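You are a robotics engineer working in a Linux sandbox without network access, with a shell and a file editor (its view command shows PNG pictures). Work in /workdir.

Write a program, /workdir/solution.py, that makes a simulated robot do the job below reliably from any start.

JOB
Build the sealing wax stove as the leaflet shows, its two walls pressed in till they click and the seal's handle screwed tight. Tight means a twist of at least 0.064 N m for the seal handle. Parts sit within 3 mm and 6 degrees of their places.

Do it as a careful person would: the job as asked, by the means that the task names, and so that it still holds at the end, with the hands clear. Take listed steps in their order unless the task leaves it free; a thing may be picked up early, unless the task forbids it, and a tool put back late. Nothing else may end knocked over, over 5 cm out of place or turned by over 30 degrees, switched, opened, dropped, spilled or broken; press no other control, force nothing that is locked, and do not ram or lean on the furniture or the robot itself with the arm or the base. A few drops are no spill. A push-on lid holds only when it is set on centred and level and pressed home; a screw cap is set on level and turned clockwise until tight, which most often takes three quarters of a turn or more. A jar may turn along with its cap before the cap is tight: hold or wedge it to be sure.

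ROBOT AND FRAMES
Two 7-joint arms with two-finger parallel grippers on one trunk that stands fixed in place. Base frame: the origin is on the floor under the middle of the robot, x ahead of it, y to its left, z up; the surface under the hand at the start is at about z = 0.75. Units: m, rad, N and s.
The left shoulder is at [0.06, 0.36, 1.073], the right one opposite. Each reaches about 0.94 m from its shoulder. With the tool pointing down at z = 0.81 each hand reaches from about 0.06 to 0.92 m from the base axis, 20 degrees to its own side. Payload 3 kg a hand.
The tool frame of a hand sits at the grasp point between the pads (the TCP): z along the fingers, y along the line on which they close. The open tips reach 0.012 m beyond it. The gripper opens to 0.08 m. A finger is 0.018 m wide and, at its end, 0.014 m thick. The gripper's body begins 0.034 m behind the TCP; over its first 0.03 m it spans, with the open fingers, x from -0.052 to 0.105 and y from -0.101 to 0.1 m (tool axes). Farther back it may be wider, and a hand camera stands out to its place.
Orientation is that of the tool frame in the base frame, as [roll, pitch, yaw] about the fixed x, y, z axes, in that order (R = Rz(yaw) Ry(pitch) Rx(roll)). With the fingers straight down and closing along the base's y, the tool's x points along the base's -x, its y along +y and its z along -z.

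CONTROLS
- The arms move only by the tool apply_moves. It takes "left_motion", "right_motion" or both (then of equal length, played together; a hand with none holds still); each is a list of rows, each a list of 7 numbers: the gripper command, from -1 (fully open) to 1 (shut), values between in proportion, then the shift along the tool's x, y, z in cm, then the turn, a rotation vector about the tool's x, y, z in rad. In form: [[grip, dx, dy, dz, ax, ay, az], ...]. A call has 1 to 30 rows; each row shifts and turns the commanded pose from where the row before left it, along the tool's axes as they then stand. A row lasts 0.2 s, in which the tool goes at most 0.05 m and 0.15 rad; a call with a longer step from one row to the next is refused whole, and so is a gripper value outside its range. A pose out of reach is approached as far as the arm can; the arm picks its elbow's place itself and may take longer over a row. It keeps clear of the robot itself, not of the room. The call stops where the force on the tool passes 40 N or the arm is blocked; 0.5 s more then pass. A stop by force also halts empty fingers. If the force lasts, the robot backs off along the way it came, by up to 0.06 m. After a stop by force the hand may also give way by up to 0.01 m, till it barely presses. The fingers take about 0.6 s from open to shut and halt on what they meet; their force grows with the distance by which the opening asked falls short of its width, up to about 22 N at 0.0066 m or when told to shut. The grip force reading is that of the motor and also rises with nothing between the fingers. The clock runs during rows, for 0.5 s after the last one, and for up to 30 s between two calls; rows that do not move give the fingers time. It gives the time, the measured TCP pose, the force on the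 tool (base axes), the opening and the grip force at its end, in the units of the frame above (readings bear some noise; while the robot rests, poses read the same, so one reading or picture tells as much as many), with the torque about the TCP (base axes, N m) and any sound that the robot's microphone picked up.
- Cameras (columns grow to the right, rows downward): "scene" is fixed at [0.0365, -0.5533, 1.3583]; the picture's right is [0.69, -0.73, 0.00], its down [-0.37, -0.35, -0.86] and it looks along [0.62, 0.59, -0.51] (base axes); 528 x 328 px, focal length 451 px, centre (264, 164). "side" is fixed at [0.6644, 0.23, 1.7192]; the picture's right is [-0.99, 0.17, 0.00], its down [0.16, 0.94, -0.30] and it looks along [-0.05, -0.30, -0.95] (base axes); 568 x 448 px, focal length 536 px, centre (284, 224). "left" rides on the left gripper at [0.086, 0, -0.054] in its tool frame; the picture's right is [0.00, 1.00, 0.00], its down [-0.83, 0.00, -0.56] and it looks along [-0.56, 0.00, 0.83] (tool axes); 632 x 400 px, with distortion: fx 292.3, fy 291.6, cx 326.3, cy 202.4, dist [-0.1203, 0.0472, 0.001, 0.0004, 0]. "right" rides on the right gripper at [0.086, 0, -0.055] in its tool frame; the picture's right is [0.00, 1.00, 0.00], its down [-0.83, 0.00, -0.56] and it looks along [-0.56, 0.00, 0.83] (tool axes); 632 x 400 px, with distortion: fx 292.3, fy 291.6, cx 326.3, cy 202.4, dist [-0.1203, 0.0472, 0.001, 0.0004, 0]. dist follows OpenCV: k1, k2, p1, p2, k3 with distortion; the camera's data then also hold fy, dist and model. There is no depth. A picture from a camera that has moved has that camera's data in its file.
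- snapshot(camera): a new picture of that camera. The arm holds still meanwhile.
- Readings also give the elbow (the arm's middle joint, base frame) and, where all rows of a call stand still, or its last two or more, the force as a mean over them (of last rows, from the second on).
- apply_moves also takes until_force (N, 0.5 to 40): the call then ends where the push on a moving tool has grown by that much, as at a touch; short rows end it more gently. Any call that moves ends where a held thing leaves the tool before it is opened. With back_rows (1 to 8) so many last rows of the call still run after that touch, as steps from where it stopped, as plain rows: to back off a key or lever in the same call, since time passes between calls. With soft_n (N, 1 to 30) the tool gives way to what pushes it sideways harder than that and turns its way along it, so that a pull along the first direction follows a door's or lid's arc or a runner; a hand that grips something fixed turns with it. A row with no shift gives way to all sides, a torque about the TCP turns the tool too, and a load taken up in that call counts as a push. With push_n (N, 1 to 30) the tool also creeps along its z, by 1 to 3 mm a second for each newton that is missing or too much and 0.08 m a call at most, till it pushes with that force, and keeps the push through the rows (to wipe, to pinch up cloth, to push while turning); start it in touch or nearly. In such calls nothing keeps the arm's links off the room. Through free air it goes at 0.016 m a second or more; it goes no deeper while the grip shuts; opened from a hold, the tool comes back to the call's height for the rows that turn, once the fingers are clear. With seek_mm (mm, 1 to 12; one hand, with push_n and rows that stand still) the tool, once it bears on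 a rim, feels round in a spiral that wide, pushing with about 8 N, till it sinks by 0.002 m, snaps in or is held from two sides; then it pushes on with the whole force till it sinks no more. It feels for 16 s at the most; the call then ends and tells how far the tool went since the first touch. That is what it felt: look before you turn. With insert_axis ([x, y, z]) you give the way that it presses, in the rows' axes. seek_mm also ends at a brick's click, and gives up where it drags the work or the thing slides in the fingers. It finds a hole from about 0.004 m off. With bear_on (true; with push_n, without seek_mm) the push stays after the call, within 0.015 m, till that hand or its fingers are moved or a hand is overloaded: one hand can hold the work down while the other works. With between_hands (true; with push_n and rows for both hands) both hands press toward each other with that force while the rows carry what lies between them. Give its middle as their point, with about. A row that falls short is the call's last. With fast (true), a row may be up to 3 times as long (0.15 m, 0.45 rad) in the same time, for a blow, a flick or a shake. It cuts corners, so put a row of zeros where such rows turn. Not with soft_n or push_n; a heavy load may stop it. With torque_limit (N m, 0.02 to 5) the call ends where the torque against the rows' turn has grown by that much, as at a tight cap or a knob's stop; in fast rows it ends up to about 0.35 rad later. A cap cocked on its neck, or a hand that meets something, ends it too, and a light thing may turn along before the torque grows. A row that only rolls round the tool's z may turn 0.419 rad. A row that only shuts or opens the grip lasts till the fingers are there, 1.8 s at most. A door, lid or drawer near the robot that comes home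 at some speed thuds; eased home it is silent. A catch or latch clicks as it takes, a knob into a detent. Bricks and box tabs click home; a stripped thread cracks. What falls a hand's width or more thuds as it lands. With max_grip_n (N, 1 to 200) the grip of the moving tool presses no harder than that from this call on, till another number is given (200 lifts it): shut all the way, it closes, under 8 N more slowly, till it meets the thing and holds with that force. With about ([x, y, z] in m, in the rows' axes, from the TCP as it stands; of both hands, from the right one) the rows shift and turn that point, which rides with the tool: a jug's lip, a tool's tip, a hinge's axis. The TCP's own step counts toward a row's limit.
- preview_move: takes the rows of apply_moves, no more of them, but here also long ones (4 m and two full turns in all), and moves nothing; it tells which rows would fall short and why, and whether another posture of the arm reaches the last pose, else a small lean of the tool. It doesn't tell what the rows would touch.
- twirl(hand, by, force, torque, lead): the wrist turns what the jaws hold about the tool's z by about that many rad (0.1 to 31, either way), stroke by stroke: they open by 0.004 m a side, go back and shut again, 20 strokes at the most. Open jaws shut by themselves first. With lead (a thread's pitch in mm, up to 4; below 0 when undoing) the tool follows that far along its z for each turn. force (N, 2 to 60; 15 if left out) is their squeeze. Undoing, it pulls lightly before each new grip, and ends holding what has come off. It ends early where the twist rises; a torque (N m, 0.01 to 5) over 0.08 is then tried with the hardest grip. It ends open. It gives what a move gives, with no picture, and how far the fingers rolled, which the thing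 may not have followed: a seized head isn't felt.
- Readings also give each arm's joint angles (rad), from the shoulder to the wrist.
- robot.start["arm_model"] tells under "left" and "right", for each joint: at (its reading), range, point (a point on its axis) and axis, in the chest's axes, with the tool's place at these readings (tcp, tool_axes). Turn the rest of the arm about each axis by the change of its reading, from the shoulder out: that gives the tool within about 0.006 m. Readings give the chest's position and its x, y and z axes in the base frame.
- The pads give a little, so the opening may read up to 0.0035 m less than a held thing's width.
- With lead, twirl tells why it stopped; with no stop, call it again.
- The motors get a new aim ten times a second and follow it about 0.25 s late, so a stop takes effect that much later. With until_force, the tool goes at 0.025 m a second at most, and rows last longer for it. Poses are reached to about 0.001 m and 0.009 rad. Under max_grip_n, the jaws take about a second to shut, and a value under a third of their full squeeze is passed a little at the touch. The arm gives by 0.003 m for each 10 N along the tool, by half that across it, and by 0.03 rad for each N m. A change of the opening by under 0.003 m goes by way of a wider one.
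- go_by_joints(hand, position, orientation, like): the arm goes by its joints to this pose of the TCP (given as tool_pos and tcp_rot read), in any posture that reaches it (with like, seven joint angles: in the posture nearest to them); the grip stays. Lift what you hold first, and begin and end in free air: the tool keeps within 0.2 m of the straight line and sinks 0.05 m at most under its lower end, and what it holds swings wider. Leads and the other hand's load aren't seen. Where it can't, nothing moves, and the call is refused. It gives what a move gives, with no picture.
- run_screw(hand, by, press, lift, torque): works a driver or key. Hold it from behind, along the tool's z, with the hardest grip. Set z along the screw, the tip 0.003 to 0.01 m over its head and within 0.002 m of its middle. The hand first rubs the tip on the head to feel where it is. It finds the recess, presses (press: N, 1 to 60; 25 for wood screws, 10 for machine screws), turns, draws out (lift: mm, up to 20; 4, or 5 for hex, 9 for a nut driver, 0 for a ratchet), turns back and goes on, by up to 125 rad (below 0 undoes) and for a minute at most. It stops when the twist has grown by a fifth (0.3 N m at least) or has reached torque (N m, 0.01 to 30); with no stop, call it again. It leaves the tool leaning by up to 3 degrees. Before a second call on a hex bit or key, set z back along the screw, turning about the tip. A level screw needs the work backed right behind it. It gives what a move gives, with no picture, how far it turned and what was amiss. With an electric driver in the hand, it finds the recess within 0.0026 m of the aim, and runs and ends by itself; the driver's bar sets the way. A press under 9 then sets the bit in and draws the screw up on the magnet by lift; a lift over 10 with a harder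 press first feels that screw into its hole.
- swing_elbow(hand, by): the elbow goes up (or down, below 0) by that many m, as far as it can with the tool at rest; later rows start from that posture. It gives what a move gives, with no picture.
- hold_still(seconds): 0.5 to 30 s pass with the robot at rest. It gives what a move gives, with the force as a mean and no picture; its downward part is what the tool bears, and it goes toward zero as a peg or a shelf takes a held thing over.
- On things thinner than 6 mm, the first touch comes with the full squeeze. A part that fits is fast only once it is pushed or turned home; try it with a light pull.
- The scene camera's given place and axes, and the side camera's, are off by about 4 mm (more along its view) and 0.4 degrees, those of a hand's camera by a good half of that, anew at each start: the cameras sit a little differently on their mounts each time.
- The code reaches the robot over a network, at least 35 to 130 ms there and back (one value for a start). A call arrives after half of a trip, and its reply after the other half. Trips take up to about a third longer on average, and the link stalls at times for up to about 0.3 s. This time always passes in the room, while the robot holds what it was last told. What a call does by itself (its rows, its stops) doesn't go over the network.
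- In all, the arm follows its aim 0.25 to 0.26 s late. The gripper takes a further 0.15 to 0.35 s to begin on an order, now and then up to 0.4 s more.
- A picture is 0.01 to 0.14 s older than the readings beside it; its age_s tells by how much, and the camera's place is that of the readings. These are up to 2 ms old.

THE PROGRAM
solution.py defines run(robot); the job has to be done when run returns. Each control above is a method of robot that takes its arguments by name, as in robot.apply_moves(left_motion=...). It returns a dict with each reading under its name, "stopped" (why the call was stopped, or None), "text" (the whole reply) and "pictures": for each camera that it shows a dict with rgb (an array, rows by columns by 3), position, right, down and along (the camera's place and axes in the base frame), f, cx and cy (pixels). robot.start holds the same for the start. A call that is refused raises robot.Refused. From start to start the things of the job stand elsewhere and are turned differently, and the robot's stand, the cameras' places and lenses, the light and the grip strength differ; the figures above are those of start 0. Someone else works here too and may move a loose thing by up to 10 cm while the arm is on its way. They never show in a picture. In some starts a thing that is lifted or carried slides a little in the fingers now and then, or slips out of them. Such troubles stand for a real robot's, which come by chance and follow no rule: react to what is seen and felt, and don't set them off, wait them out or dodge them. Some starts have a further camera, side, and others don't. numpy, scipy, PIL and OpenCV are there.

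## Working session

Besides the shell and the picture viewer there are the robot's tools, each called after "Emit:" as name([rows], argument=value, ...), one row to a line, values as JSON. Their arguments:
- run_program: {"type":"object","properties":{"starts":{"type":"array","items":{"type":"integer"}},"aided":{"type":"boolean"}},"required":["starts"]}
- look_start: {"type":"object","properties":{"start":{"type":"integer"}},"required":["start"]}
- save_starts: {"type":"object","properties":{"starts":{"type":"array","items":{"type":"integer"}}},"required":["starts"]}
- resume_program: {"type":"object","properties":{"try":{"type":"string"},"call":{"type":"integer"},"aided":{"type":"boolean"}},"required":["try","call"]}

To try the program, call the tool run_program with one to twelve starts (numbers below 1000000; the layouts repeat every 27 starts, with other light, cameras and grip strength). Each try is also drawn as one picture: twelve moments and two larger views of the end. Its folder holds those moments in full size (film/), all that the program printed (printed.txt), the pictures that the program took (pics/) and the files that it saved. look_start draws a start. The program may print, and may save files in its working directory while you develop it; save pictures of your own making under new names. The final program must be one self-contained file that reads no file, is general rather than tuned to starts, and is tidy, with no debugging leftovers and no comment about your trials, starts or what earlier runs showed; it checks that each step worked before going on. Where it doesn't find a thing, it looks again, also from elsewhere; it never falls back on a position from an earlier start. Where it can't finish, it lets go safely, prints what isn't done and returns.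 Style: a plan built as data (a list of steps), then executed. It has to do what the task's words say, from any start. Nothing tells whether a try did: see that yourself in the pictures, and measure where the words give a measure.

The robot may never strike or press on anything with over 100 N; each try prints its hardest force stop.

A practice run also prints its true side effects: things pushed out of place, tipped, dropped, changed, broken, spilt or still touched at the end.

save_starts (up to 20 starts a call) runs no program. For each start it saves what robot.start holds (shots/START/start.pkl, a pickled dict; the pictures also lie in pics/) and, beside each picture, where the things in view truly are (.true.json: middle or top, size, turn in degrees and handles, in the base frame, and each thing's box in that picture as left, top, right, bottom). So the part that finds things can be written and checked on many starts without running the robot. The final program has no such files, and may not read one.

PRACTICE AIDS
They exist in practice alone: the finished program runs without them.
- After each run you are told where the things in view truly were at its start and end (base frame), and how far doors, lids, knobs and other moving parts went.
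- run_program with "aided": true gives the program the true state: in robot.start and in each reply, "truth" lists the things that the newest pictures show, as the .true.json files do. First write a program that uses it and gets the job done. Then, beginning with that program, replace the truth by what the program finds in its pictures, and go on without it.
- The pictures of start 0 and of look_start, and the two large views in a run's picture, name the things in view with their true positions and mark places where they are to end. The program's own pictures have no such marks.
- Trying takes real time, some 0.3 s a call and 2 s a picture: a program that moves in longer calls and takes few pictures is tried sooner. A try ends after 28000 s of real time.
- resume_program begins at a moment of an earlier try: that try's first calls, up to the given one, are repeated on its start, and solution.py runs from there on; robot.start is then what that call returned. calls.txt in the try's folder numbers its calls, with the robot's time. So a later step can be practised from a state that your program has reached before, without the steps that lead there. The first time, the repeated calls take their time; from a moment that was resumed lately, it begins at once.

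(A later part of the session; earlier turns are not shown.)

```bash
cd /workdir && cat src/h_builder.py
```

```text
from g_planner import *  # dev


# ---------------------------------------------------------------------------- building

ATTEMPTS = 8
SQUEEZE = 15
TWIST, PITCH = 0.12, 1.25


class Builder:
    """Carries out the steps of the plan and checks each of them."""

    def __init__(self, robot):
        self.robot = Listener(robot)
        self.bench = Bench(self.robot)
        self.lookout, self.planner = Lookout(self.bench), Planner(self.bench)
        self.bodies, self.seated = self.bench.bodies, self.lookout.seated
        self.arm = self.bench.arms[0]
        self.set_aside = set()

    def seat_of(self, step):
        return self.bodies[step.host].pose @ pose(np.array(step.place) * MM)

    def plan_hold(self, step, arms):
        """The part goes straight to its seat unless that is impossible or, the first time, very awkward."""
        seat = self.seat_of(step)
        hold = self.planner.to_seat(step, seat, arms)
        if hold and (hold.cost < 8 or step.part in self.set_aside):
            return hold
        return self.planner.to_spare_spot(step.part, seat, arms) or hold

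    def prepare(self, step):
        """Sees the part with the hand that is to take it, and gives the hold."""
        if step.part not in self.bodies:
            self.lookout.locate(step.part)
        hold = self.plan_hold(step, self.bench.arms)
        for _ in range(2):
            arm = hold.arm if hold else self.bench.nearest_arm(self.bodies[step.part].middle)
            self.lookout.locate(step.part, arm)
            hold = self.plan_hold(step, self.bench.arms)
            own = self.plan_hold(step, [arm]) if hold and hold.arm is not arm else hold
            if own and own.direct == hold.direct and own.cost < hold.cost + 2:
                return own
        if not hold:
            self.shove(step.part)
            raise Trouble(f"no hand could take the {step.part} where it lay")
        return hold

    def shove(self, name):
        """Pushes a part that lies awkwardly to where there is more room."""
        self.arm, first, last = self.planner.to_shove(name)
        log("SHOVE", name, self.arm.side, describe(first), describe(last))  # dev
        self.arm.opening = 0
        self.bench.travel(self.arm, shifted(first, Z * 0.04))
        if not self.arm.glide(first, 4 * MM, until_force=4):
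            self.arm.glide(last, 4 * MM, until_force=6)
            self.bodies[name] = Body(KINDS[name].shape, shifted(self.bodies[name].pose, (self.arm.tool - first)[:3, 3]))
            self.arm.glide(shifted(self.arm.tool, 0.1 * (first - last)[:3, 3]))

    def grasp(self, name, hold):
        arm, body = hold.arm, self.bodies[name]
        self.arm, arm.opening, tool = arm, hold.opening, body.pose @ hold.grasp
        log("PICK", name, arm.side, "cost %.1f" % hold.cost, describe(tool), "w%.0f" % (hold.width * 1000), describe(hold.target @ hold.grasp), "" if hold.direct else "ASIDE")  # dev
        above = shifted(tool, Z * (points_of([body])[:, 2].max() - carry(tool, TIPS)[:, 2].min() + 10 * MM))
        self.bench.travel(arm, shifted(above, Z * 15 * MM))
        arm.glide(above)
        if not self.lookout.still_there(name, self.bench.snap(arm)):
            raise Trouble(f"the {name} is no longer where it was")
        if arm.glide(tool, 4 * MM, until_force=4) and apart(arm.tool, tool)[0] > 2 * MM:
            raise Trouble(f"the fingers met something on their way down to the {name}")
        arm.set_opening(0, max_grip_n=SQUEEZE)
        if not -4.5 * MM < arm.width - hold.width < 2.5 * MM:
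            raise Trouble(f"the fingers did not close on the {name} as they should")
        arm.held = Body(body.shape, shifted(inverse(hold.grasp), (inverse(arm.tool) @ tool)[:3, 3] * (1, 0, 1)))
        del self.bodies[name]

    def lift(self):
        return self.arm.glide(shifted(self.arm.tool, Z * 0.02), 5 * MM)

    def holds(self, hold):
        return bool(self.arm.held) and self.arm.width > hold.width - 4.5 * MM

    def tool_for(self, target, rise=0.0):
        """The tool's pose that has the held part at the target, or so many mm above it."""
        return shifted(target, Z * rise * MM) @ inverse(self.arm.held.pose)

    def height_over(self, target):
        """How many mm the held part is above the target."""
        return (self.arm.load(self.arm.tool)[0].middle - carry(target, self.arm.held.shape.middle))[2] / MM

    def line_up(self, step, on_slab):
        """Brings the held part to just above its seat, and gives the pose that it will have there."""
        arm, target = self.arm, self.bodies["slab"].pose @ on_slab
        self.bench.travel(arm, arm.raised(self.tool_for(target, step.depth + 20)))
        for rise in (10, 3):
            view = self.bench.snap(arm)
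            if not self.lookout.track_load(view):
                raise Trouble(f"the {step.part} does not show between the fingers")
            if not self.lookout.track_slab([view]):
                self.lookout.follow_slab(arm)
                raise Trouble("the slab was no longer where it had been")
            target = self.bodies["slab"].pose @ on_slab
            if arm.glide(self.tool_for(target, step.depth + rise), 4 * MM, until_force=5):
                raise Trouble(f"the {step.part} met something above its seat")
        arm.settle(self.tool_for(target, step.depth + 1.5))
        return target

    def push_down(self, force, **options):
        rows, down = self.arm.rows([], still=3), -self.arm.tool[2, :3]
        return self.arm.play(rows, push_n=force, insert_axis=down.tolist(), **options)

    def insert(self, step, target):
        """Feels the held part into its seat."""
        log("  over rim", describe(self.arm.load(self.arm.tool)[0]), "target", describe(target))  # dev
        self.arm.glide(self.tool_for(target, step.slide or -1.5), MM, until_force=2.5)
        log("  height %.1f" % self.height_over(target))  # dev
        if step.fastening == "click":
            self.push_down(12, seek_mm=3)
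            if self.height_over(target) > 2.5:
                raise Trouble(f"the {step.part} does not go into its slot")
        elif step.fastening == "screw":
            self.screw(step, target)
        elif not step.slide and self.height_over(target) > 2:
            self.push_down(6, seek_mm=3)
            log("  height %.1f" % self.height_over(target))  # dev
            if self.height_over(target) > step.depth - 1:
                raise Trouble(f"the {step.part} does not go into its well")

    def screw(self, step, target):
        """Turns the held part down its stud till it sits there and twice withstands the twist."""
        arm, grip, by, held_fast = self.arm, KINDS[step.part].grips[0], 4, 0
        arm.held = None
        for _ in range(9):
            reply = arm.note(self.robot.twirl(hand=arm.side, by=by, force=SQUEEZE, torque=TWIST, lead=PITCH))
            arm.set_opening((grip.width + 14) * MM)
            if not self.lookout.track_on_stud(step.part, target, self.bench.snap(arm)):
                raise Trouble(f"the {step.part} did not stay on its stud")
            gap = max(0, (self.bodies[step.part].pose - target)[2, 3] / MM)
            held_fast = held_fast + 1 if "twist" in (reply["stopped"] or "") and gap < 2 else 0
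            if held_fast == 2:
                return
            by = min(18.0, 6 + float(gap) / PITCH * 2 * math.pi)
            tool = pose(carry(target, Z * (grip.high - 3 + gap / 2) * MM), Z * arm.bearing(arm.tool)[6]) @ DOWN
            if arm.glide(tool, 4 * MM, until_force=4):
                raise Trouble(f"the fingers met something beside the {step.part}")
        raise Trouble(f"the {step.part} does not get tight")

    def let_go(self, name):
        """Opens the fingers a little and takes them straight up."""
        arm = self.arm
        if arm.opening < arm.width - 2 * MM:
            arm.set_opening(arm.width + RELEASE + 1.5 * MM)
        for body in arm.load(arm.tool):
            self.bodies[name] = body
        arm.held = None
        arm.glide(shifted(arm.tool, Z * 0.03), 8 * MM)

    def put_down(self, name, target):
        self.bench.travel(self.arm, self.arm.raised(self.tool_for(target, 25)))
        self.lookout.track_load(self.bench.snap(self.arm))
        self.arm.glide(self.tool_for(target, 8), 5 * MM, until_force=4)
        self.arm.glide(self.tool_for(target, -5), MM, until_force=2.5)
        self.let_go(name)
        self.set_aside.add(name)

    def put_in(self, step, hold):
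        """Takes the held part to its seat, with a few tries."""
        on_slab = inverse(self.bodies["slab"].pose) @ hold.target
        for tries_left in (2, 1, 0):
            try:
                return self.insert(step, self.line_up(step, on_slab))
            except Trouble as trouble:
                if not tries_left or not self.holds(hold):
                    raise
                print(f"Trying again, as {trouble}.")
                log("TROUBLE", trouble)  # dev
                self.lift()

    def free_hand(self, name, hold):
        """Leaves the hand empty and clear after trouble."""
        arm = self.arm
        if hold and self.holds(hold):
            with contextlib.suppress(Trouble):
                self.lift()
                return self.put_down(name, self.planner.way_down(arm, hold.target))
        for body in arm.load(arm.tool):
            fall = Z * (TABLE_TOP - points_of([body])[:, 2].min())
            if self.holds(hold):
                arm.glide(shifted(arm.tool, fall), 2 * MM, until_force=2.5)
            else:
                self.bodies[name], arm.held = Body(body.shape, shifted(body.pose, fall)), None
        self.let_go(name)

    def verify(self, step):
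        """Sees from two sides, or else from two more, whether the part sits in its seat."""
        for stands in (CLOSE_STANDS, OTHER_STANDS):
            views = self.bench.look(self.arm, self.bodies[step.part].middle, stands)
            if views and not self.lookout.track_slab(views):
                self.lookout.follow_slab(self.arm)
            elif views and self.lookout.shows_seated(step.part, views):
                return True
        print(f"The {step.part} is not seen in its seat.")
        log("TROUBLE not in seat", step.part)  # dev
        self.seated.remove(step.part)
        return False

    def inspect(self):
        """Tells whether all that has been fitted is still seen in its place."""
        middle = self.bodies["slab"].middle + Z * 0.03
        self.arm = self.bench.nearest_arm(middle)
        views = self.bench.look(self.arm, middle, CLOSE_STANDS)
        if not self.lookout.track_slab(views):
            self.lookout.follow_slab(self.arm)
        return all([self.lookout.is_covered(step.part, views) or self.lookout.shows_seated(step.part, views)
                    or self.verify(step) for step in PLAN if step.part in self.seated])

    def loose_walls(self):
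        """The fitted walls, unless all of them have been heard to click and none to come loose again."""
        walls = [step.part for step in PLAN if step.fastening == "click" and step.part in self.seated]
        return walls if self.robot.sounds.count("snap") - self.robot.sounds.count("pop") < len(walls) else []

    def press_walls(self):
        """Presses on each wall in turn, harder from round to round, till all have clicked."""
        for force, name in itertools.product((2.5, 2.5, 4, 4, 6, 9), self.loose_walls()[::-1]):
            if self.loose_walls():
                self.arm, tool = self.planner.to_press(name)
                log("PRESS", name, self.arm.side, describe(tool))  # dev
                self.arm.opening = 0
                self.bench.travel(self.arm, shifted(tool, Z * 0.02))
                self.arm.glide(shifted(tool, Z * 5 * MM), 5 * MM)
                self.arm.glide(shifted(self.arm.tool, -Z * 14 * MM), MM, until_force=force)
                self.lift()
        if self.loose_walls():
            raise Trouble("a wall does not stay clicked in")

    def is_on_stud(self, step):
        offset = (self.bodies[step.part].pose - self.seat_of(step))[:3, 3]
        return step.fastening == "screw" and length(offset) < 12 * MM and self.bodies[step.part].tilt < 10 * DEG

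    def attempt(self, step):
        """One try at a step. It may end with the part put down where it is easier to take."""
        hold = None
        try:
            hold = self.prepare(step)
            started = self.is_on_stud(step)
            self.grasp(step.part, hold)
            if started:
                self.screw(step, self.seat_of(step))
            elif self.lift() or not self.holds(hold):
                raise Trouble(f"the {step.part} did not come up with the hand")
            elif hold.direct:
                self.put_in(step, hold)
            else:
                return self.put_down(step.part, hold.target)
            self.let_go(step.part)
            self.bodies[step.part] = Body(KINDS[step.part].shape, self.seat_of(step))
            self.seated.append(step.part)
            self.verify(step)
        except Trouble as trouble:
            print(f"Trying again, as {trouble}.")
            log("TROUBLE", trouble)  # dev
            self.free_hand(step.part, hold)
            if hold and self.seated:
                self.inspect()

    def open_steps(self):
        return [step for step in PLAN if step.part not in self.seated and step.part in devtools.CONF.get('only', step.part)]  # dev
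        return [step for step in PLAN if step.part not in self.seated]

    def build(self):
        if not devtools.restore(self, globals()):  # dev
            self.lookout.take_stock()
        attempts = collections.Counter()
        while self.open_steps() or not self.inspect():
            step = self.open_steps()[0]
            attempts[step] += 1
            if attempts[step] > ATTEMPTS:
                raise Trouble(f"the {step.part} could not be fitted")
            devtools.G.part = step.part; devtools.keep(self, step.part)  # dev
            self.attempt(step)
            self.press_walls()


def run(robot):
    robot = devtools.Spy(robot)  # dev
    builder = Builder(robot)
    try:
        builder.build()
        print("The stove is built.")
    except Trouble as trouble:
        print(f"Stopped, as {trouble}. Not done: {', '.join(step.part for step in builder.open_steps()) or 'the last check'}.")
    for arm in builder.bench.arms:
        with contextlib.suppress(Trouble):
            builder.bench.park(arm)
```

```bash
cd /workdir && cat src/d_arm.py src/e_bench.py src/devtools.py
```

```text
from b_task import *  # dev


# ---------------------------------------------------------------------------- arms

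CRUISE = TABLE_TOP + 0.098


class Listener:
    """Passes calls on to the robot and keeps the sounds that their replies tell of."""

    def __init__(self, robot):
        self.robot, self.start, self.sounds = robot, robot.start, []

    def __getattr__(self, control):
        def call(**arguments):
            try:
                reply = getattr(self.robot, control)(**arguments)
            except self.robot.Refused as refusal:
                raise Trouble(f"{control} was refused: {refusal}") from refusal
            for line in reply["text"].splitlines():
                if line.startswith("heard"):
                    self.sounds += re.findall(r"[a-z]+", line)[1:]
            return reply
        return call


class Arm:
    """One arm: its readings, its kinematics and its plain moves."""

    LEAST_BEND = 0.75
    LOWEST_WRIST = TABLE_TOP + 0.13

    def __init__(self, robot, side):
        self.robot, self.side = robot, side
        self.outward = 1 if side == "left" else -1
        model = robot.start["arm_model"][side]
        chest = pose(robot.start["chest position"])
        chest[:3, :3] = np.transpose(robot.start["chest axes"])
        self.zero = np.array(model["at"])
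        self.points = carry(chest, np.array(model["point"]))
        self.axes = unit(np.array(model["axis"]) @ chest[:3, :3].T)
        self.low, self.high = np.transpose(model["range"]) + [[0.12], [-0.12]]
        self.low[3] = self.LEAST_BEND
        self.opening = 0.08
        self.mount = np.eye(4)
        self.held = None
        self.barred = []
        self.note(robot.start)
        self.first_tool = self.tool

    def note(self, reply):
        self.reply = reply
        self.tool = pose(reply[self.side + "_tool_pos"])
        self.tool[:3, :3] = Rotation.from_euler("xyz", reply[self.side + "_tcp_rot"]).as_matrix()
        self.joints = np.array(reply[self.side + "_joint angles"])
        self.force = np.array(reply[self.side + "_force"])
        self.width = reply[self.side + "_gripper_width"]
        return reply

    def load(self, tool):
        """The held part, if there is one, as it would be with the tool at this pose."""
        return [Body(self.held.shape, tool @ self.held.pose)] if self.held else []

    def hand_points(self, tool):
        return points_of(hand(tool, max(self.opening, self.width)) + self.load(tool))

    def raised(self, tool):
        """The pose, lifted till hand and load are above all loose things."""
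        return shifted(tool, Z * max(0, CRUISE - self.hand_points(tool)[:, 2].min()))

    def forward(self, joints):
        """The tool's pose at these joint angles, and a point and the direction of each joint's axis."""
        chain, points, axes = np.eye(4), np.empty((7, 3)), np.empty((7, 3))
        for k, angle in enumerate(joints - self.zero):
            points[k], axes[k] = carry(chain, self.points[k]), chain[:3, :3] @ self.axes[k]
            link = pose(turn=self.axes[k] * angle)
            link[:3, 3] = self.points[k] - link[:3, :3] @ self.points[k]
            chain = chain @ link
        return chain @ self.first_tool, points, axes

    def posture(self, goal):
        """Elbow-up joint angles that reach the pose with some room to spare, or None."""
        reach = goal[:3, 3] - 0.2 * goal[:3, 2] - self.points[0]
        if length(reach) > 0.84 or any(is_near(goal, tool, 0.05, 30 * DEG) for tool in self.barred):
            return None
        heading = -self.outward * math.atan2(reach[1], reach[0])
        joints = np.array([heading, 0.4, 0.0, 1.8, 0.0, 1.0, 0.0])
        roll = -self.outward * turn_of(inverse(self.forward(joints)[0]) @ goal)[2]
        joints[6] = (roll - self.low[6] + 0.4) % (2 * math.pi) + self.low[6] - 0.4
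        for _ in range(40):
            joints = np.clip(joints, self.low, self.high)
            tool, points, axes = self.forward(joints)
            miss = np.r_[goal[:3, 3] - tool[:3, 3], turn_of(goal @ inverse(tool))]
            if length(miss) < 1e-3:
                return joints if points[5, 2] > self.LOWEST_WRIST else None
            jacobian = np.hstack([np.cross(axes, tool[:3, 3] - points), axes]).T
            spread = jacobian.T @ np.linalg.inv(jacobian @ jacobian.T + 1e-4 * np.eye(6))
            wish = -0.5 * joints * [0, 0, 1, 0, 0.3, 0, 0]
            step = spread @ (miss - jacobian @ wish) + wish
            joints = joints + step * min(1.0, 0.5 / length(step))
        return None

    def bearing(self, tool):
        """The tool's position, its lean, and its yaw as counted within the wrist's range."""
        lean = unit(np.cross(-Z, tool[:3, 2])) * angle_between(-Z, tool[:3, 2])
        yaw = turn_of(pose(turn=-lean) @ tool @ DOWN)[2]
        reach = tool[:3, 3] - self.points[0]
        middle = math.atan2(reach[1], reach[0]) - self.outward * math.pi / 4
        return np.r_[tool[:3, 3], lean, middle + (yaw - middle + math.pi) % (2 * math.pi) - math.pi]

    def path(self, stations, pace=0.045):
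        """One pose for each row on the way from here through the stations, with a halt at each."""
        poses = []
        for a, b in itertools.pairwise(map(self.bearing, [self.tool, *stations])):
            change = b - a
            count = math.ceil(max(length(change[:3]) / pace, (length(change[3:6]) + abs(change[6])) / 0.14))
            for at in np.linspace(a, b, count + 1)[1:]:
                poses.append(pose(at[:3], at[3:6]) @ pose(turn=Z * at[6]) @ DOWN)
            poses += poses[-1:] * (length(change) > 5 * MM)
        return poses

    def rows(self, poses, still=0):
        steps = [inverse(a) @ b for a, b in itertools.pairwise([self.tool, *poses])] + [np.eye(4)] * still
        return [[1 - self.opening / 0.04, *map(float, step[:3, 3] * 100), *map(float, turn_of(step))]
                for step in steps]

    def play(self, rows, **options):
        """Runs the rows and tells why they were stopped, if they were."""
        for first in range(0, len(rows), 30):
            reply = self.note(self.robot.apply_moves(**{self.side + "_motion": rows[first:first + 30]}, **options))
            if reply["stopped"]:
                return reply["stopped"]
        return None

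    def glide(self, goal, pace=0.02, **options):
        """Goes straight to a pose near by and tells why it was stopped, if it was."""
        return self.play(self.rows(self.path([goal], pace), still=1), **options)

    def settle(self, goal):
        """Corrects the pose till it is close to the goal."""
        for _ in range(4):
            if length((self.tool - goal)[:2, 3]) > 0.45 * MM or apart(self.tool, goal)[1] > 0.5 * DEG:
                self.glide(nudged(goal, 0.3 * (self.tool - goal)[:3, 3], (0, 0, 0)))

    def can_follow(self, poses):
        rows = self.rows(poses)[:30]
        return not rows or "short" not in self.robot.preview_move(**{self.side + "_motion": rows})["text"]

    def set_opening(self, opening, **options):
        self.opening = min(opening, 0.08)
        self.play(self.rows([], still=1), **options)
from c_search import *  # dev
from d_arm import *  # dev


# ---------------------------------------------------------------------------- moving about

EYE = np.array([0.086, 0, -0.054])


class Bench:
    """What is known to stand on the table, and the ways in which the hands move over it."""

    def __init__(self, robot):
        self.robot = robot
        self.arms = [Arm(robot, "left"), Arm(robot, "right")]
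        self.bodies = {"table": Body(TABLE, pose(Z * TABLE_TOP))}
        self.heading = 0.0

    def scene(self, *without):
        return [body for name, body in self.bodies.items() if name not in without]

    def nearest_arm(self, point):
        return min(self.arms, key=lambda arm: length(arm.points[0] - point))

    def gap(self, arm, tool):
        return clearance(arm.hand_points(tool), self.scene())

    def is_free(self, arm, poses, margin):
        points = arm.hand_points(np.eye(4))[::2]
        return all(clearance(carry(tool, points), self.scene()) > margin for tool in poses)

    def route(self, arm, goal):
        """A way to the goal, up, across and down, that is clear of all that is known, or None."""
        forward = pose(turn=Z * self.heading)[:3, 0]
        first, last = arm.raised(arm.tool), arm.raised(goal)
        margin = min(6 * MM, self.gap(arm, first) - MM)
        for rise, back in ((0, 0), (0.03, 0), (0.06, 0), (0.06, 0.06), (0.1, 0.12)):
            detour = [shifted(end, Z * rise - forward * back) for end in (first, last)]
            if self.is_free(arm, arm.path([first, *detour, last], 0.02)[len(arm.path([first], 0.02)):], margin):
                return arm.path([first, *detour, last, goal])
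        return None

    def travel(self, arm, goal):
        """Takes the hand to a pose in free air. One that it can't get to is barred from later plans."""
        for other in self.arms:
            if other is not arm:
                self.park(other)
        for attempt in range(3):
            if attempt == 1:
                arm.note(self.robot.swing_elbow(hand=arm.side, by=0.3))
            if attempt == 2:
                self.unwind(arm)
            poses = self.route(arm, goal)
            if poses is not None and (attempt == 2 or arm.can_follow(poses)):
                stopped = arm.play(arm.rows(poses, still=1))
                if stopped:
                    raise Trouble(f"the {arm.side} hand was {stopped}")
                if is_near(arm.tool, goal, 8 * MM, 3 * DEG):
                    return
        arm.barred.append(goal)
        raise Trouble(f"the {arm.side} hand does not get to its place")

    def rest_pose(self, arm):
        return pose((0.34, arm.outward * 0.58, TABLE_TOP + 0.27)) @ DOWN

    def unwind(self, arm):
        """Brings the arm back to its plain posture, away from the work."""
        rest = self.rest_pose(arm)
        clear = shifted(arm.tool, (min(0, 0.45 - arm.tool[0, 3]), 0, max(0, rest[2, 3] - arm.tool[2, 3])))
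        arm.play(arm.rows(arm.path([arm.raised(arm.tool), clear])))
        arm.note(self.robot.go_by_joints(
            hand=arm.side, position=rest[:3, 3].tolist(), like=arm.posture(rest).tolist(),
            orientation=Rotation.from_matrix(rest[:3, :3]).as_euler("xyz").tolist()))

    def park(self, arm):
        rest = self.rest_pose(arm)
        if apart(arm.tool, rest)[0] > 0.05:
            poses = self.route(arm, rest)
            if poses:
                arm.play(arm.rows(poses, still=1))
            if apart(arm.tool, rest)[0] > 0.05:
                self.unwind(arm)

    def vantage(self, arm, target, height=0.14, aside=0.0, turn=0.0):
        """A free pose in reach from which the hand's camera sees the target, or None."""
        offsets = (0.62, 0), (0.85, 0), (1.05, 8), (1.3, 18), (1.7, 28)
        for share, (back, pitch) in itertools.product((1, 0.5, 0), offsets):
            tool = pose(target, Z * (self.heading + share * turn)) \
                @ pose((-back * height, aside, height), -Y * pitch * DEG) @ DOWN @ pose(-EYE)
            tool = arm.raised(tool)
            if self.gap(arm, tool) > 12 * MM and arm.posture(tool) is not None:
                return tool
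        return None

    def snap(self, arm):
        return View(self.robot.snapshot(camera=arm.side)["pictures"][arm.side], arm)

    def look(self, arm, target, stands):
        """Pictures of the target from those of the stands (height, aside, turn) that can be reached."""
        views = []
        if not arm.held:
            arm.opening = 0.08
        for stand in stands:
            tool = self.vantage(arm, target, *stand)
            if tool is not None:
                self.travel(arm, tool)
                views.append(self.snap(arm))
        return views
"""practice-only helpers: logging, truth comparison, state saving"""
import math, time, pickle, os, numpy as np
DEG=math.pi/180
class G: robot=None; file=None; calls=0; clock=0; truth={}; snaps=0; quiet=False; views=[]; part=None
def log(*words):
    line=' '.join(map(str,words))
    if G.file: G.file.write('%6.1f c%d s%d %s\n'%(G.clock,G.calls,G.snaps,line)); G.file.flush()
    elif not G.quiet: print(line)
def describe(b):
    P=getattr(b,'pose',b)
    return '(%.1f %.1f %.1f) T%.1f y%.1f'%(*(P[:3,3]*1000),math.acos(np.clip(P[2,2],-1,1))/DEG,math.atan2(P[1,0],P[0,0])/DEG)
NAMES={'tea light':'tea light','hob':'hob plate','pan':'melting pan','pot':'wax bead pot','seal head':'six-sided seal head','seal handle':'seal handle','first wall':'side wall','second wall':'side wall','slab':'stone slab'}
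def check(name,body):
    ts=G.truth.get(NAMES[name])
    if ts:
        t=min(ts,key=lambda t:np.linalg.norm(body.middle-t['centre']))
        log('    TRUTH',name,'err',((body.middle-t['centre'])*1000).round(1),'tilt %.0f/%s yaw %.0f/%s'%(body.tilt/DEG,t['tilt'],math.atan2(body.pose[1,0],body.pose[0,0])/DEG,t['yaw']))
class Spy:
    def __init__(s,robot):
        s._r=robot; s.start=robot.start; prime(s); s.Refused=robot.Refused; G.file=open('log.txt','w'); G.clock=robot.start.get('clock',0); s.last={}
    def __getattr__(s,n):
        f=getattr(s._r,n)
        def call(**k):
            r=f(**k); G.calls+=1; G.clock=r.get('clock',G.clock)
            if r.get('truth'):
                new={}
                for t in r['truth']: new.setdefault(t['name'],[]).append(t)
                G.truth=new
            if n=='snapshot':
                G.snaps+=1; side=k['camera']
                if 'heard' in r['text']: log('   snapshot',[l for l in r['text'].splitlines() if l.startswith('heard')])
                pickle.dump(dict(picture=r['pictures'][side],truth=r.get('truth'),last=s.last,side=side),open('snap%03d.pkl'%G.snaps,'wb'))
            elif n!='preview_move':
                s.last={a:b for a,b in r.items() if a not in('pictures','truth')}
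                heard=[l for l in r['text'].splitlines() if l.startswith('heard')]
                opts={a:b for a,b in k.items() if not a.endswith('_motion')}
                if heard or r['stopped'] or opts:
                    side=k.get('hand') or ('left' if 'left_motion' in k else 'right')
                    log('   >',n[:5],side[0],{a:(np.round(b,2).tolist() if isinstance(b,list) else b) for a,b in opts.items() if a!='hand'},heard or '',(r['stopped'] or '').split(';')[0].replace('stopped in ','').replace('the force on the tool changed by as much as was asked','touch').replace(' (right hand)','').replace(' (left hand)',''),'z%.1f'%(r[side+'_tool_pos'][2]*1000),'F',r[side+'_force'],'M',r[side+'_torque'],'w%.1f'%(r[side+'_gripper_width']*1000))
                    if n in('twirl',): log('      ',' | '.join(l for l in r['text'].splitlines() if not l.startswith(('left_','right_','chest','clock')))[:600])
            elif 'short' in r['text']: log('   preview:',r['text'][:200].replace('\n',' '))
            return r
        return call
def keep(builder,tag):
    b=builder.bench
    state=dict(bodies={n:x.pose for n,x in b.bodies.items()},mounts=[a.mount for a in b.arms],seated=list(builder.lookout.seated),heading=b.heading,calls=G.calls,openings=[a.opening for a in b.arms],
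               model=[(a.zero,a.points,a.axes,a.low,a.high,a.first_tool) for a in b.arms],held=builder.arm.held and builder.arm.held.pose,held_name=G.part,arm=b.arms.index(builder.arm))
    pickle.dump(state,open('state%03d.pkl'%G.calls,'wb')); log('STATE',tag,'call',G.calls,'cpu %.0f'%time.process_time())
import json
CONF=json.load(open('/workdir/dev/conf.json')) if os.path.exists('/workdir/dev/conf.json') else {}
G.stop=CONF.get('stop',False)
def prime(robot):
    """on a resumed try, fill robot.start with what Arm needs"""
    if 'arm_model' in robot.start and not CONF.get('resume'): return
    first=pickle.load(open('/workdir/shots/0/start.pkl','rb'))
    robot.start=dict(robot.start); robot.start.setdefault('arm_model',first['arm_model'])
    for k in('chest position','chest axes'): robot.start.setdefault(k,first[k])
def restore(builder,g):
    if not CONF.get('resume'): return False
    st=pickle.load(open('/workdir/runs/%s/state%03d.pkl'%tuple(CONF['resume']),'rb')); b=builder.bench
    shapes=dict(table='TABLE',board='BOARD',rests='RESTS',rails='RAILS',slab='SLAB',leaflet='LEAFLET')
    shape=lambda n:g[shapes[n]] if n in shapes else g['KINDS'][n].shape
    for n,p in st['bodies'].items(): b.bodies[n]=g['Body'](shape(n),p)
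    for a,m,o,k in zip(b.arms,st['mounts'],st['openings'],st['model']):
        a.mount,a.opening=m,o; a.zero,a.points,a.axes,a.low,a.high,a.first_tool=k
    builder.lookout.seated[:]=st['seated']; b.heading=st['heading']; G.calls=st['calls']; builder.arm=b.arms[st.get('arm',0)]
    if st['held'] is not None: builder.arm.held=g['Body'](shape(st['held_name']),st['held'])
    if CONF.get('hook'): exec(open(CONF['hook']).read(),dict(g,builder=builder,B=builder,bench=b,arm=builder.arm,robot=builder.robot))
    return True
```

```bash
cd /workdir && cat src/f_lookout.py
```

```text
from e_bench import *  # dev


# ---------------------------------------------------------------------------- finding things

SEARCH_ORDER = ("hob", "first wall", "second wall", "seal handle", "seal head", "pan", "pot", "tea light")
SURVEYS = (
    {"left": ((-0.2, -0.02), (-0.06, -0.02)), "right": ((0.36, -0.02), (0.2, -0.02), (0.05, -0.02))},
    {"left": ((-0.27, 0.05), (-0.1, -0.09)), "right": ((0.44, 0.05), (0.28, -0.09), (0.12, 0.05))},
    {"left": ((-0.27, -0.09), (-0.1, 0.05)), "right": ((0.44, -0.09), (0.28, 0.05), (0.12, -0.09))},
)
NEAR_AREA, WIDE_AREA = ((-0.29, 0.45), (-0.17, 0.135)), ((-0.38, 0.55), (-0.2, 0.24))
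RACKS = {HOB: [(-205, -55, 8)], WALL: [(-174, 56, 0), (-234, 56, 0)]}
CLOSE_STANDS = ((0.14, 0.07, 0), (0.14, -0.07, 0))
OTHER_STANDS = ((0.17, 0, 50 * DEG), (0.17, 0, -50 * DEG))
WIDE_STANDS = ((0.27, 0.06, 0), (0.27, -0.06, 0))
FLAT = np.array([1, 1, 0, 0, 0, 0])
YAW = np.array([0, 0, 0, 0, 0, 1])


class Lookout:
    """Finds the things of the job and keeps the bench's knowledge of them up to date."""

    def __init__(self, bench):
        self.bench, self.bodies = bench, bench.bodies
        self.seated = []
        self.surveys = itertools.cycle(SURVEYS)

    def survey(self):
        """Pictures of the whole work place, each time from other places."""
        targets, views = next(self.surveys), []
        for arm in self.bench.arms:
            for x, y in targets[arm.side]:
                views += self.bench.look(arm, carry(self.bodies["board"].pose, np.array([x, y, 0])), [(0.25, 0, 0)])
        return views

    def find_board(self, views):
        middle = Body(BOARD, pose((0.6, 0, BOARD_TOP), -Z * math.pi / 2))
        finder = Finder(BOARD, views, self.bench.scene(), 800)
        board = finder.sweep(middle, 0.1 * FLAT + 0.5 * YAW, 0.03 * FLAT + 0.1 * YAW, edges=0)[0]
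        board = refine(board, views, self.bench.scene(), 0.02 * FLAT + 0.03 * YAW, (10, 6, 4, 3))
        evidence, size = finder.colour_fit(views, board.middle[None], board.pose[None, :3, :3])
        if evidence[0] < 0.3 * size[0]:
            return False
        self.set_board(board.pose if board.pose[0, 1] > 0 else board.pose @ spins(2)[1])
        return True

    def set_board(self, place):
        self.bodies.update(board=Body(BOARD, place), rests=Body(RESTS, place), rails=Body(RAILS, place))
        self.bench.heading = math.atan2(place[1, 1], place[0, 1])

    def find_leaflet(self, views):
        """The leaflet leans back behind the board."""
        board = self.bodies["board"].pose
        behind = Body(LEAFLET_FOOT, board @ pose((0, 0.14, TABLE_TOP - BOARD_TOP), -X * 25 * DEG))
        scene, spread = self.bench.scene("leaflet"), (0.02, 0.006, 0, 0, 0, 0.02)
        face = Finder(LEAFLET_FOOT, views, scene, 600).sweep(behind, (0.08, 0.012, 0, 0, 0, 0.04), spread, board[:3, :3])[0]
        self.bodies["leaflet"] = Body(LEAFLET, refine(face, views, scene, spread, (4, 3, 2), board[:3, :3]).pose)

    def move_slab(self, slab):
        """Takes note of the slab's place; the parts in it go along."""
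        for name in self.seated:
            self.bodies[name] = Body(KINDS[name].shape, slab.pose @ inverse(self.bodies["slab"].pose) @ self.bodies[name].pose)
        self.bodies["slab"] = slab

    def find_slab(self, views):
        scene = self.bench.scene("slab", *self.seated)
        middle = Body(SLAB, shifted(self.bodies["board"].pose, Z * (SLAB_TOP - BOARD_TOP)))
        finder = Finder(SLAB, views, scene, 600)
        slab = finder.sweep(middle, (0.1, 0.05, 0, 0, 0, 3), 0.02 * FLAT + 0.2 * YAW, middle.pose[:3, :3], edges=0)[0]
        views = finder.nearest_views(slab.middle)
        if not views:
            return False
        slabs = [refine(Body(SLAB, slab.pose @ way), views, scene, 0.01 * FLAT + 0.05 * YAW, (8, 5, 3, 2, 1.5))
                 for way in spins(2)]
        shares = [support(slab, views, scene) for slab in slabs]
        log("slab support", np.round(shares, 2))  # dev
        if max(shares) > 0.3:
            self.move_slab(slabs[np.argmax(shares)])
        return max(shares) > 0.3

    def calibrate(self, arm):
        """Finds how the hand's camera sits on its mount, by seeing the slab from several sides."""
        slab, turn = self.bodies["slab"].pose, arm.outward * 55 * DEG
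        views = self.bench.look(arm, slab[:3, 3], [(0.17, 0, -turn), (0.13, 0, 0), (0.19, 0, turn)])

        def model(numbers, view):
            return inverse(view.given @ pose(numbers[3:6], numbers[6:])) @ slab @ pose((*numbers[:2], 0), Z * numbers[2])

        if len(views) > 1:
            numbers = align(SLAB, views, self.bench.scene("slab"), model,
                            [0.01, 0.01, 0.05, 0.003, 0.003, 0.004, 0.006, 0.006, 0.006], (10, 8, 6, 4, 3, 2, 1.5, 1.5))
            arm.mount = pose(numbers[3:6], numbers[6:])
            self.move_slab(Body(SLAB, slab @ pose((*numbers[:2], 0), Z * numbers[2])))
            log("mount", arm.side, (numbers * 1000).round(1), [round(support(self.bodies["slab"], [v], self.bench.scene("slab")), 2) for v in views])  # dev
        return views, all(support(self.bodies["slab"], [view], self.bench.scene("slab")) > 0.3 for view in views)

    def guesses(self, name):
        """Where the part was last seen, and the racks on the board that are made for it."""
        shape, board = KINDS[name].shape, self.bodies["board"].pose
        racks = [Body(shape, board @ pose(np.array(place) * MM)) for place in RACKS.get(shape, ())]
        free = [rack for rack in racks if all(length(rack.middle - body.middle) > 0.02
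                                              for body in self.bench.scene(name) if body.shape is shape)]
        return [self.bodies[name], *free] if name in self.bodies else free

    def candidates(self, name, views, area, tilts, enough):
        """What in these pictures may be the part, each with its merit, best first."""
        finder, found = Finder(KINDS[name].shape, views, self.bench.scene(name)), []
        places = grid(shifted(self.bodies["board"].pose, Z * 12 * MM), *area)
        for body, merit in itertools.chain(map(finder.confirm, self.guesses(name)), finder.search(places, tilts)):
            log("  candidate", name, round(merit, 2), body and describe(body))  # dev
            if merit > LIKELY / 2:
                found.append((body, merit))
            if merit > enough:
                break
        return sorted(found, key=lambda each: -each[1])

    def best_candidate(self, name, views):
        return next(iter(self.candidates(name, views, WIDE_AREA, KINDS[name].tilts, SURE)), (None, 0.0))

    def locate(self, name, arm=None):
        """Sees the part from close by, after a search if it is not where it was. Gives the pictures."""
        leads, searches = self.guesses(name)[:1], 0
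        for _ in range(10):
            if not leads:
                if searches == len(SURVEYS):
                    break
                searches += 1
                leads = [body for body, _ in self.candidates(name, self.survey(), WIDE_AREA, KINDS[name].tilts, SURE)]
                continue
            lead = self.bodies[name] = leads.pop(0)
            looker = arm if arm and self.bench.vantage(arm, lead.middle) is not None else self.bench.nearest_arm(lead.middle)
            views = self.bench.look(looker, lead.middle, CLOSE_STANDS)
            body, merit = self.best_candidate(name, views)
            if merit < SURE:
                views += self.bench.look(looker, (body if merit > LIKELY else lead).middle, OTHER_STANDS)
                body, merit = self.best_candidate(name, views)
            del self.bodies[name]
            if merit > LIKELY and length(body.middle - lead.middle) < 0.035:
                self.bodies[name] = body
                check(name, body)  # dev
                return views
            if merit > LIKELY:
                leads.insert(0, body)
        raise Trouble(f"the {name} is not to be seen")

    def still_there(self, name, view):
        """Tells whether the picture shows the part where it was last seen."""
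        body, scene = self.bodies[name], self.bench.scene(name)
        seen = refine(body, [view], scene, 2 * MM * FLAT, (4, 3, 2))
        log("  still there", name, round(support(seen, [view], scene), 2), ((seen.middle - body.middle) * 1000).round(1))  # dev
        return support(seen, [view], scene) > 0.3 and length(seen.middle - body.middle) < 2.5 * MM

    def track_slab(self, views):
        """Fits the slab anew to the pictures; tells whether it is still about where it was."""
        scene = self.bench.scene("slab") + [body for view in views for body in view.arm.load(view.tool)]
        slab = refine(self.bodies["slab"], views, scene, 2 * MM * FLAT + 0.02 * YAW, (5, 3, 2, 1.5))
        share = support(slab, views, scene)
        log("  slab", round(share, 2), describe(slab))  # dev
        if share > 0.3:
            self.move_slab(slab)
        return share > 0.3

    def follow_slab(self, arm):
        """Finds the slab after it has been moved."""
        for attempt in range(1 + len(SURVEYS)):
            views = self.survey() if attempt else self.bench.look(arm, self.bodies["slab"].middle, WIDE_STANDS)
            if self.find_slab(views):
                if self.track_slab(self.bench.look(arm, self.bodies["slab"].middle, CLOSE_STANDS)):
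                    return
        raise Trouble("the slab is not to be seen")

    def shows_seated(self, name, views):
        """Tells whether the pictures show the part where its seat is."""
        seat, scene = self.bodies[name], self.bench.scene(name)
        guesses = [seat, Finder(PAN, views, scene).spin(seat, views)] if seat.shape is PAN else [seat]
        seen = max((refine(guess, views, scene, FREE_SPREAD * 0.5, (4, 3, 2, 1.5)) for guess in guesses),
                   key=lambda body: support(body, views, scene))
        share, shift = support(seen, views, scene), seen.middle - seat.middle
        turn = turn_of(inverse(seat.pose) @ seen.pose)
        log("VERIFY", name, "share %.2f" % share, (shift * 1000).round(1), (turn / DEG).round(1))  # dev
        check(name, seat)  # dev
        return share > 0.35 and length(shift[:2]) < 2.5 * MM and abs(shift[2]) < 2 * MM \
            and length(turn[:2]) < 6 * DEG and abs(turn[2]) < 4 * DEG

    def is_covered(self, name, views):
        """Tells whether other things hide most of the part in these pictures."""
        shown, whole = (sum(len(view.outline(self.bodies[name], scene)) for view in views)
                        for scene in (self.bench.scene(name), self.bench.scene(name, *self.seated)))
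        return shown < 0.5 * whole

    def track_on_stud(self, name, seat, view):
        """Fits the part to a picture at all heights over its seat; tells whether it shows there."""
        scene, spread = self.bench.scene(name), FREE_SPREAD * (0.2, 0.2, 0.5, 0.2, 0.2, 0)
        bodies = [refine(Body(KINDS[name].shape, shifted(seat, Z * height * MM)), [view], scene, spread, (3, 2, 1.5))
                  for height in range(0, 10, 2)]
        shares = [support(body, [view], scene) for body in bodies]
        self.bodies[name] = bodies[np.argmax(shares)]
        log("  on stud", np.round(shares, 2), describe(self.bodies[name]), "gap %.1f" % ((self.bodies[name].pose - seat)[2, 3] * 1000))  # dev
        return max(shares) > 0.3

    def track_load(self, view):
        """Fits the held part anew to a picture of its hand's camera; tells whether it shows there."""
        expected, axes = view.arm.load(view.tool)[0], view.tool[:3, :3]
        spread = np.array([1.5 * MM, MM, 1.5 * MM, 0.03, 0.06, 0.06])
        slid = Finder(expected.shape, [view], self.bench.scene("slab")).sweep(
            expected, (4 * MM, 0, 5 * MM, 0, 0.2, 0.05), spread * (2, 0.5, 2, 0.5, 2, 1), axes, colours=0.3)
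        bodies = [refine(body, [view], [], spread, (4, 3, 2, 1.5), axes) for body in (expected, *slid[:2])]
        shares = [support(body, [view], []) - 0.06 * (body is not bodies[0]) for body in bodies]
        best = bodies[np.argmax(shares)]
        log("  load", np.round(shares, 2), "moved", (axes.T @ (best.middle - expected.middle) * 1000).round(1), (axes.T @ turn_of(best.pose @ inverse(expected.pose)) / DEG).round(1))  # dev
        check(devtools.G.part, best)  # dev
        if max(shares) > 0.25:
            view.arm.held = Body(best.shape, inverse(view.tool) @ best.pose)
        return max(shares) > 0.25

    def take_stock(self):
        """Finds board, slab, leaflet and parts, and calibrates the hands' cameras."""
        arms = {arm.side: arm for arm in self.bench.arms}
        views = [View(picture, arms.get(camera)) for camera, picture in self.bench.robot.start["pictures"].items()]
        if not self.find_board(views):
            for arm in self.bench.arms:
                self.bench.travel(arm, pose((0.45, arm.outward * 0.22, TABLE_TOP + 0.35)) @ DOWN)
                views.append(self.bench.snap(arm))
            if not self.find_board(views):
                raise Trouble("the project board is not to be seen")
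        for _ in SURVEYS:
            views = self.survey()
            self.find_leaflet(views)
            if self.find_slab(views):
                more, calibrated = zip(*map(self.calibrate, self.bench.arms[::-1]))
                if all(calibrated):
                    break
        else:
            raise Trouble("the slab is not to be seen")
        views += sum(more, [])
        self.set_board(refine(self.bodies["board"], views, self.bench.scene("board"), 5 * MM * FLAT + 0.02 * YAW, (6, 4, 3)).pose)
        log("board", describe(self.bodies["board"]))  # dev
        self.find_leaflet(views)
        log("leaflet", describe(self.bodies["leaflet"]))  # dev
        doubtful = []
        for name in SEARCH_ORDER:
            for body, merit in self.candidates(name, views, NEAR_AREA, KINDS[name].tilts[:1], SURE - 0.06)[:1]:
                self.bodies[name] = body
                check(name, body)  # dev
                if merit > SURE - 0.06:
                    break
            else:
                doubtful.append(name)
        for name in doubtful:
            with contextlib.suppress(Trouble):
                self.locate(name)
```

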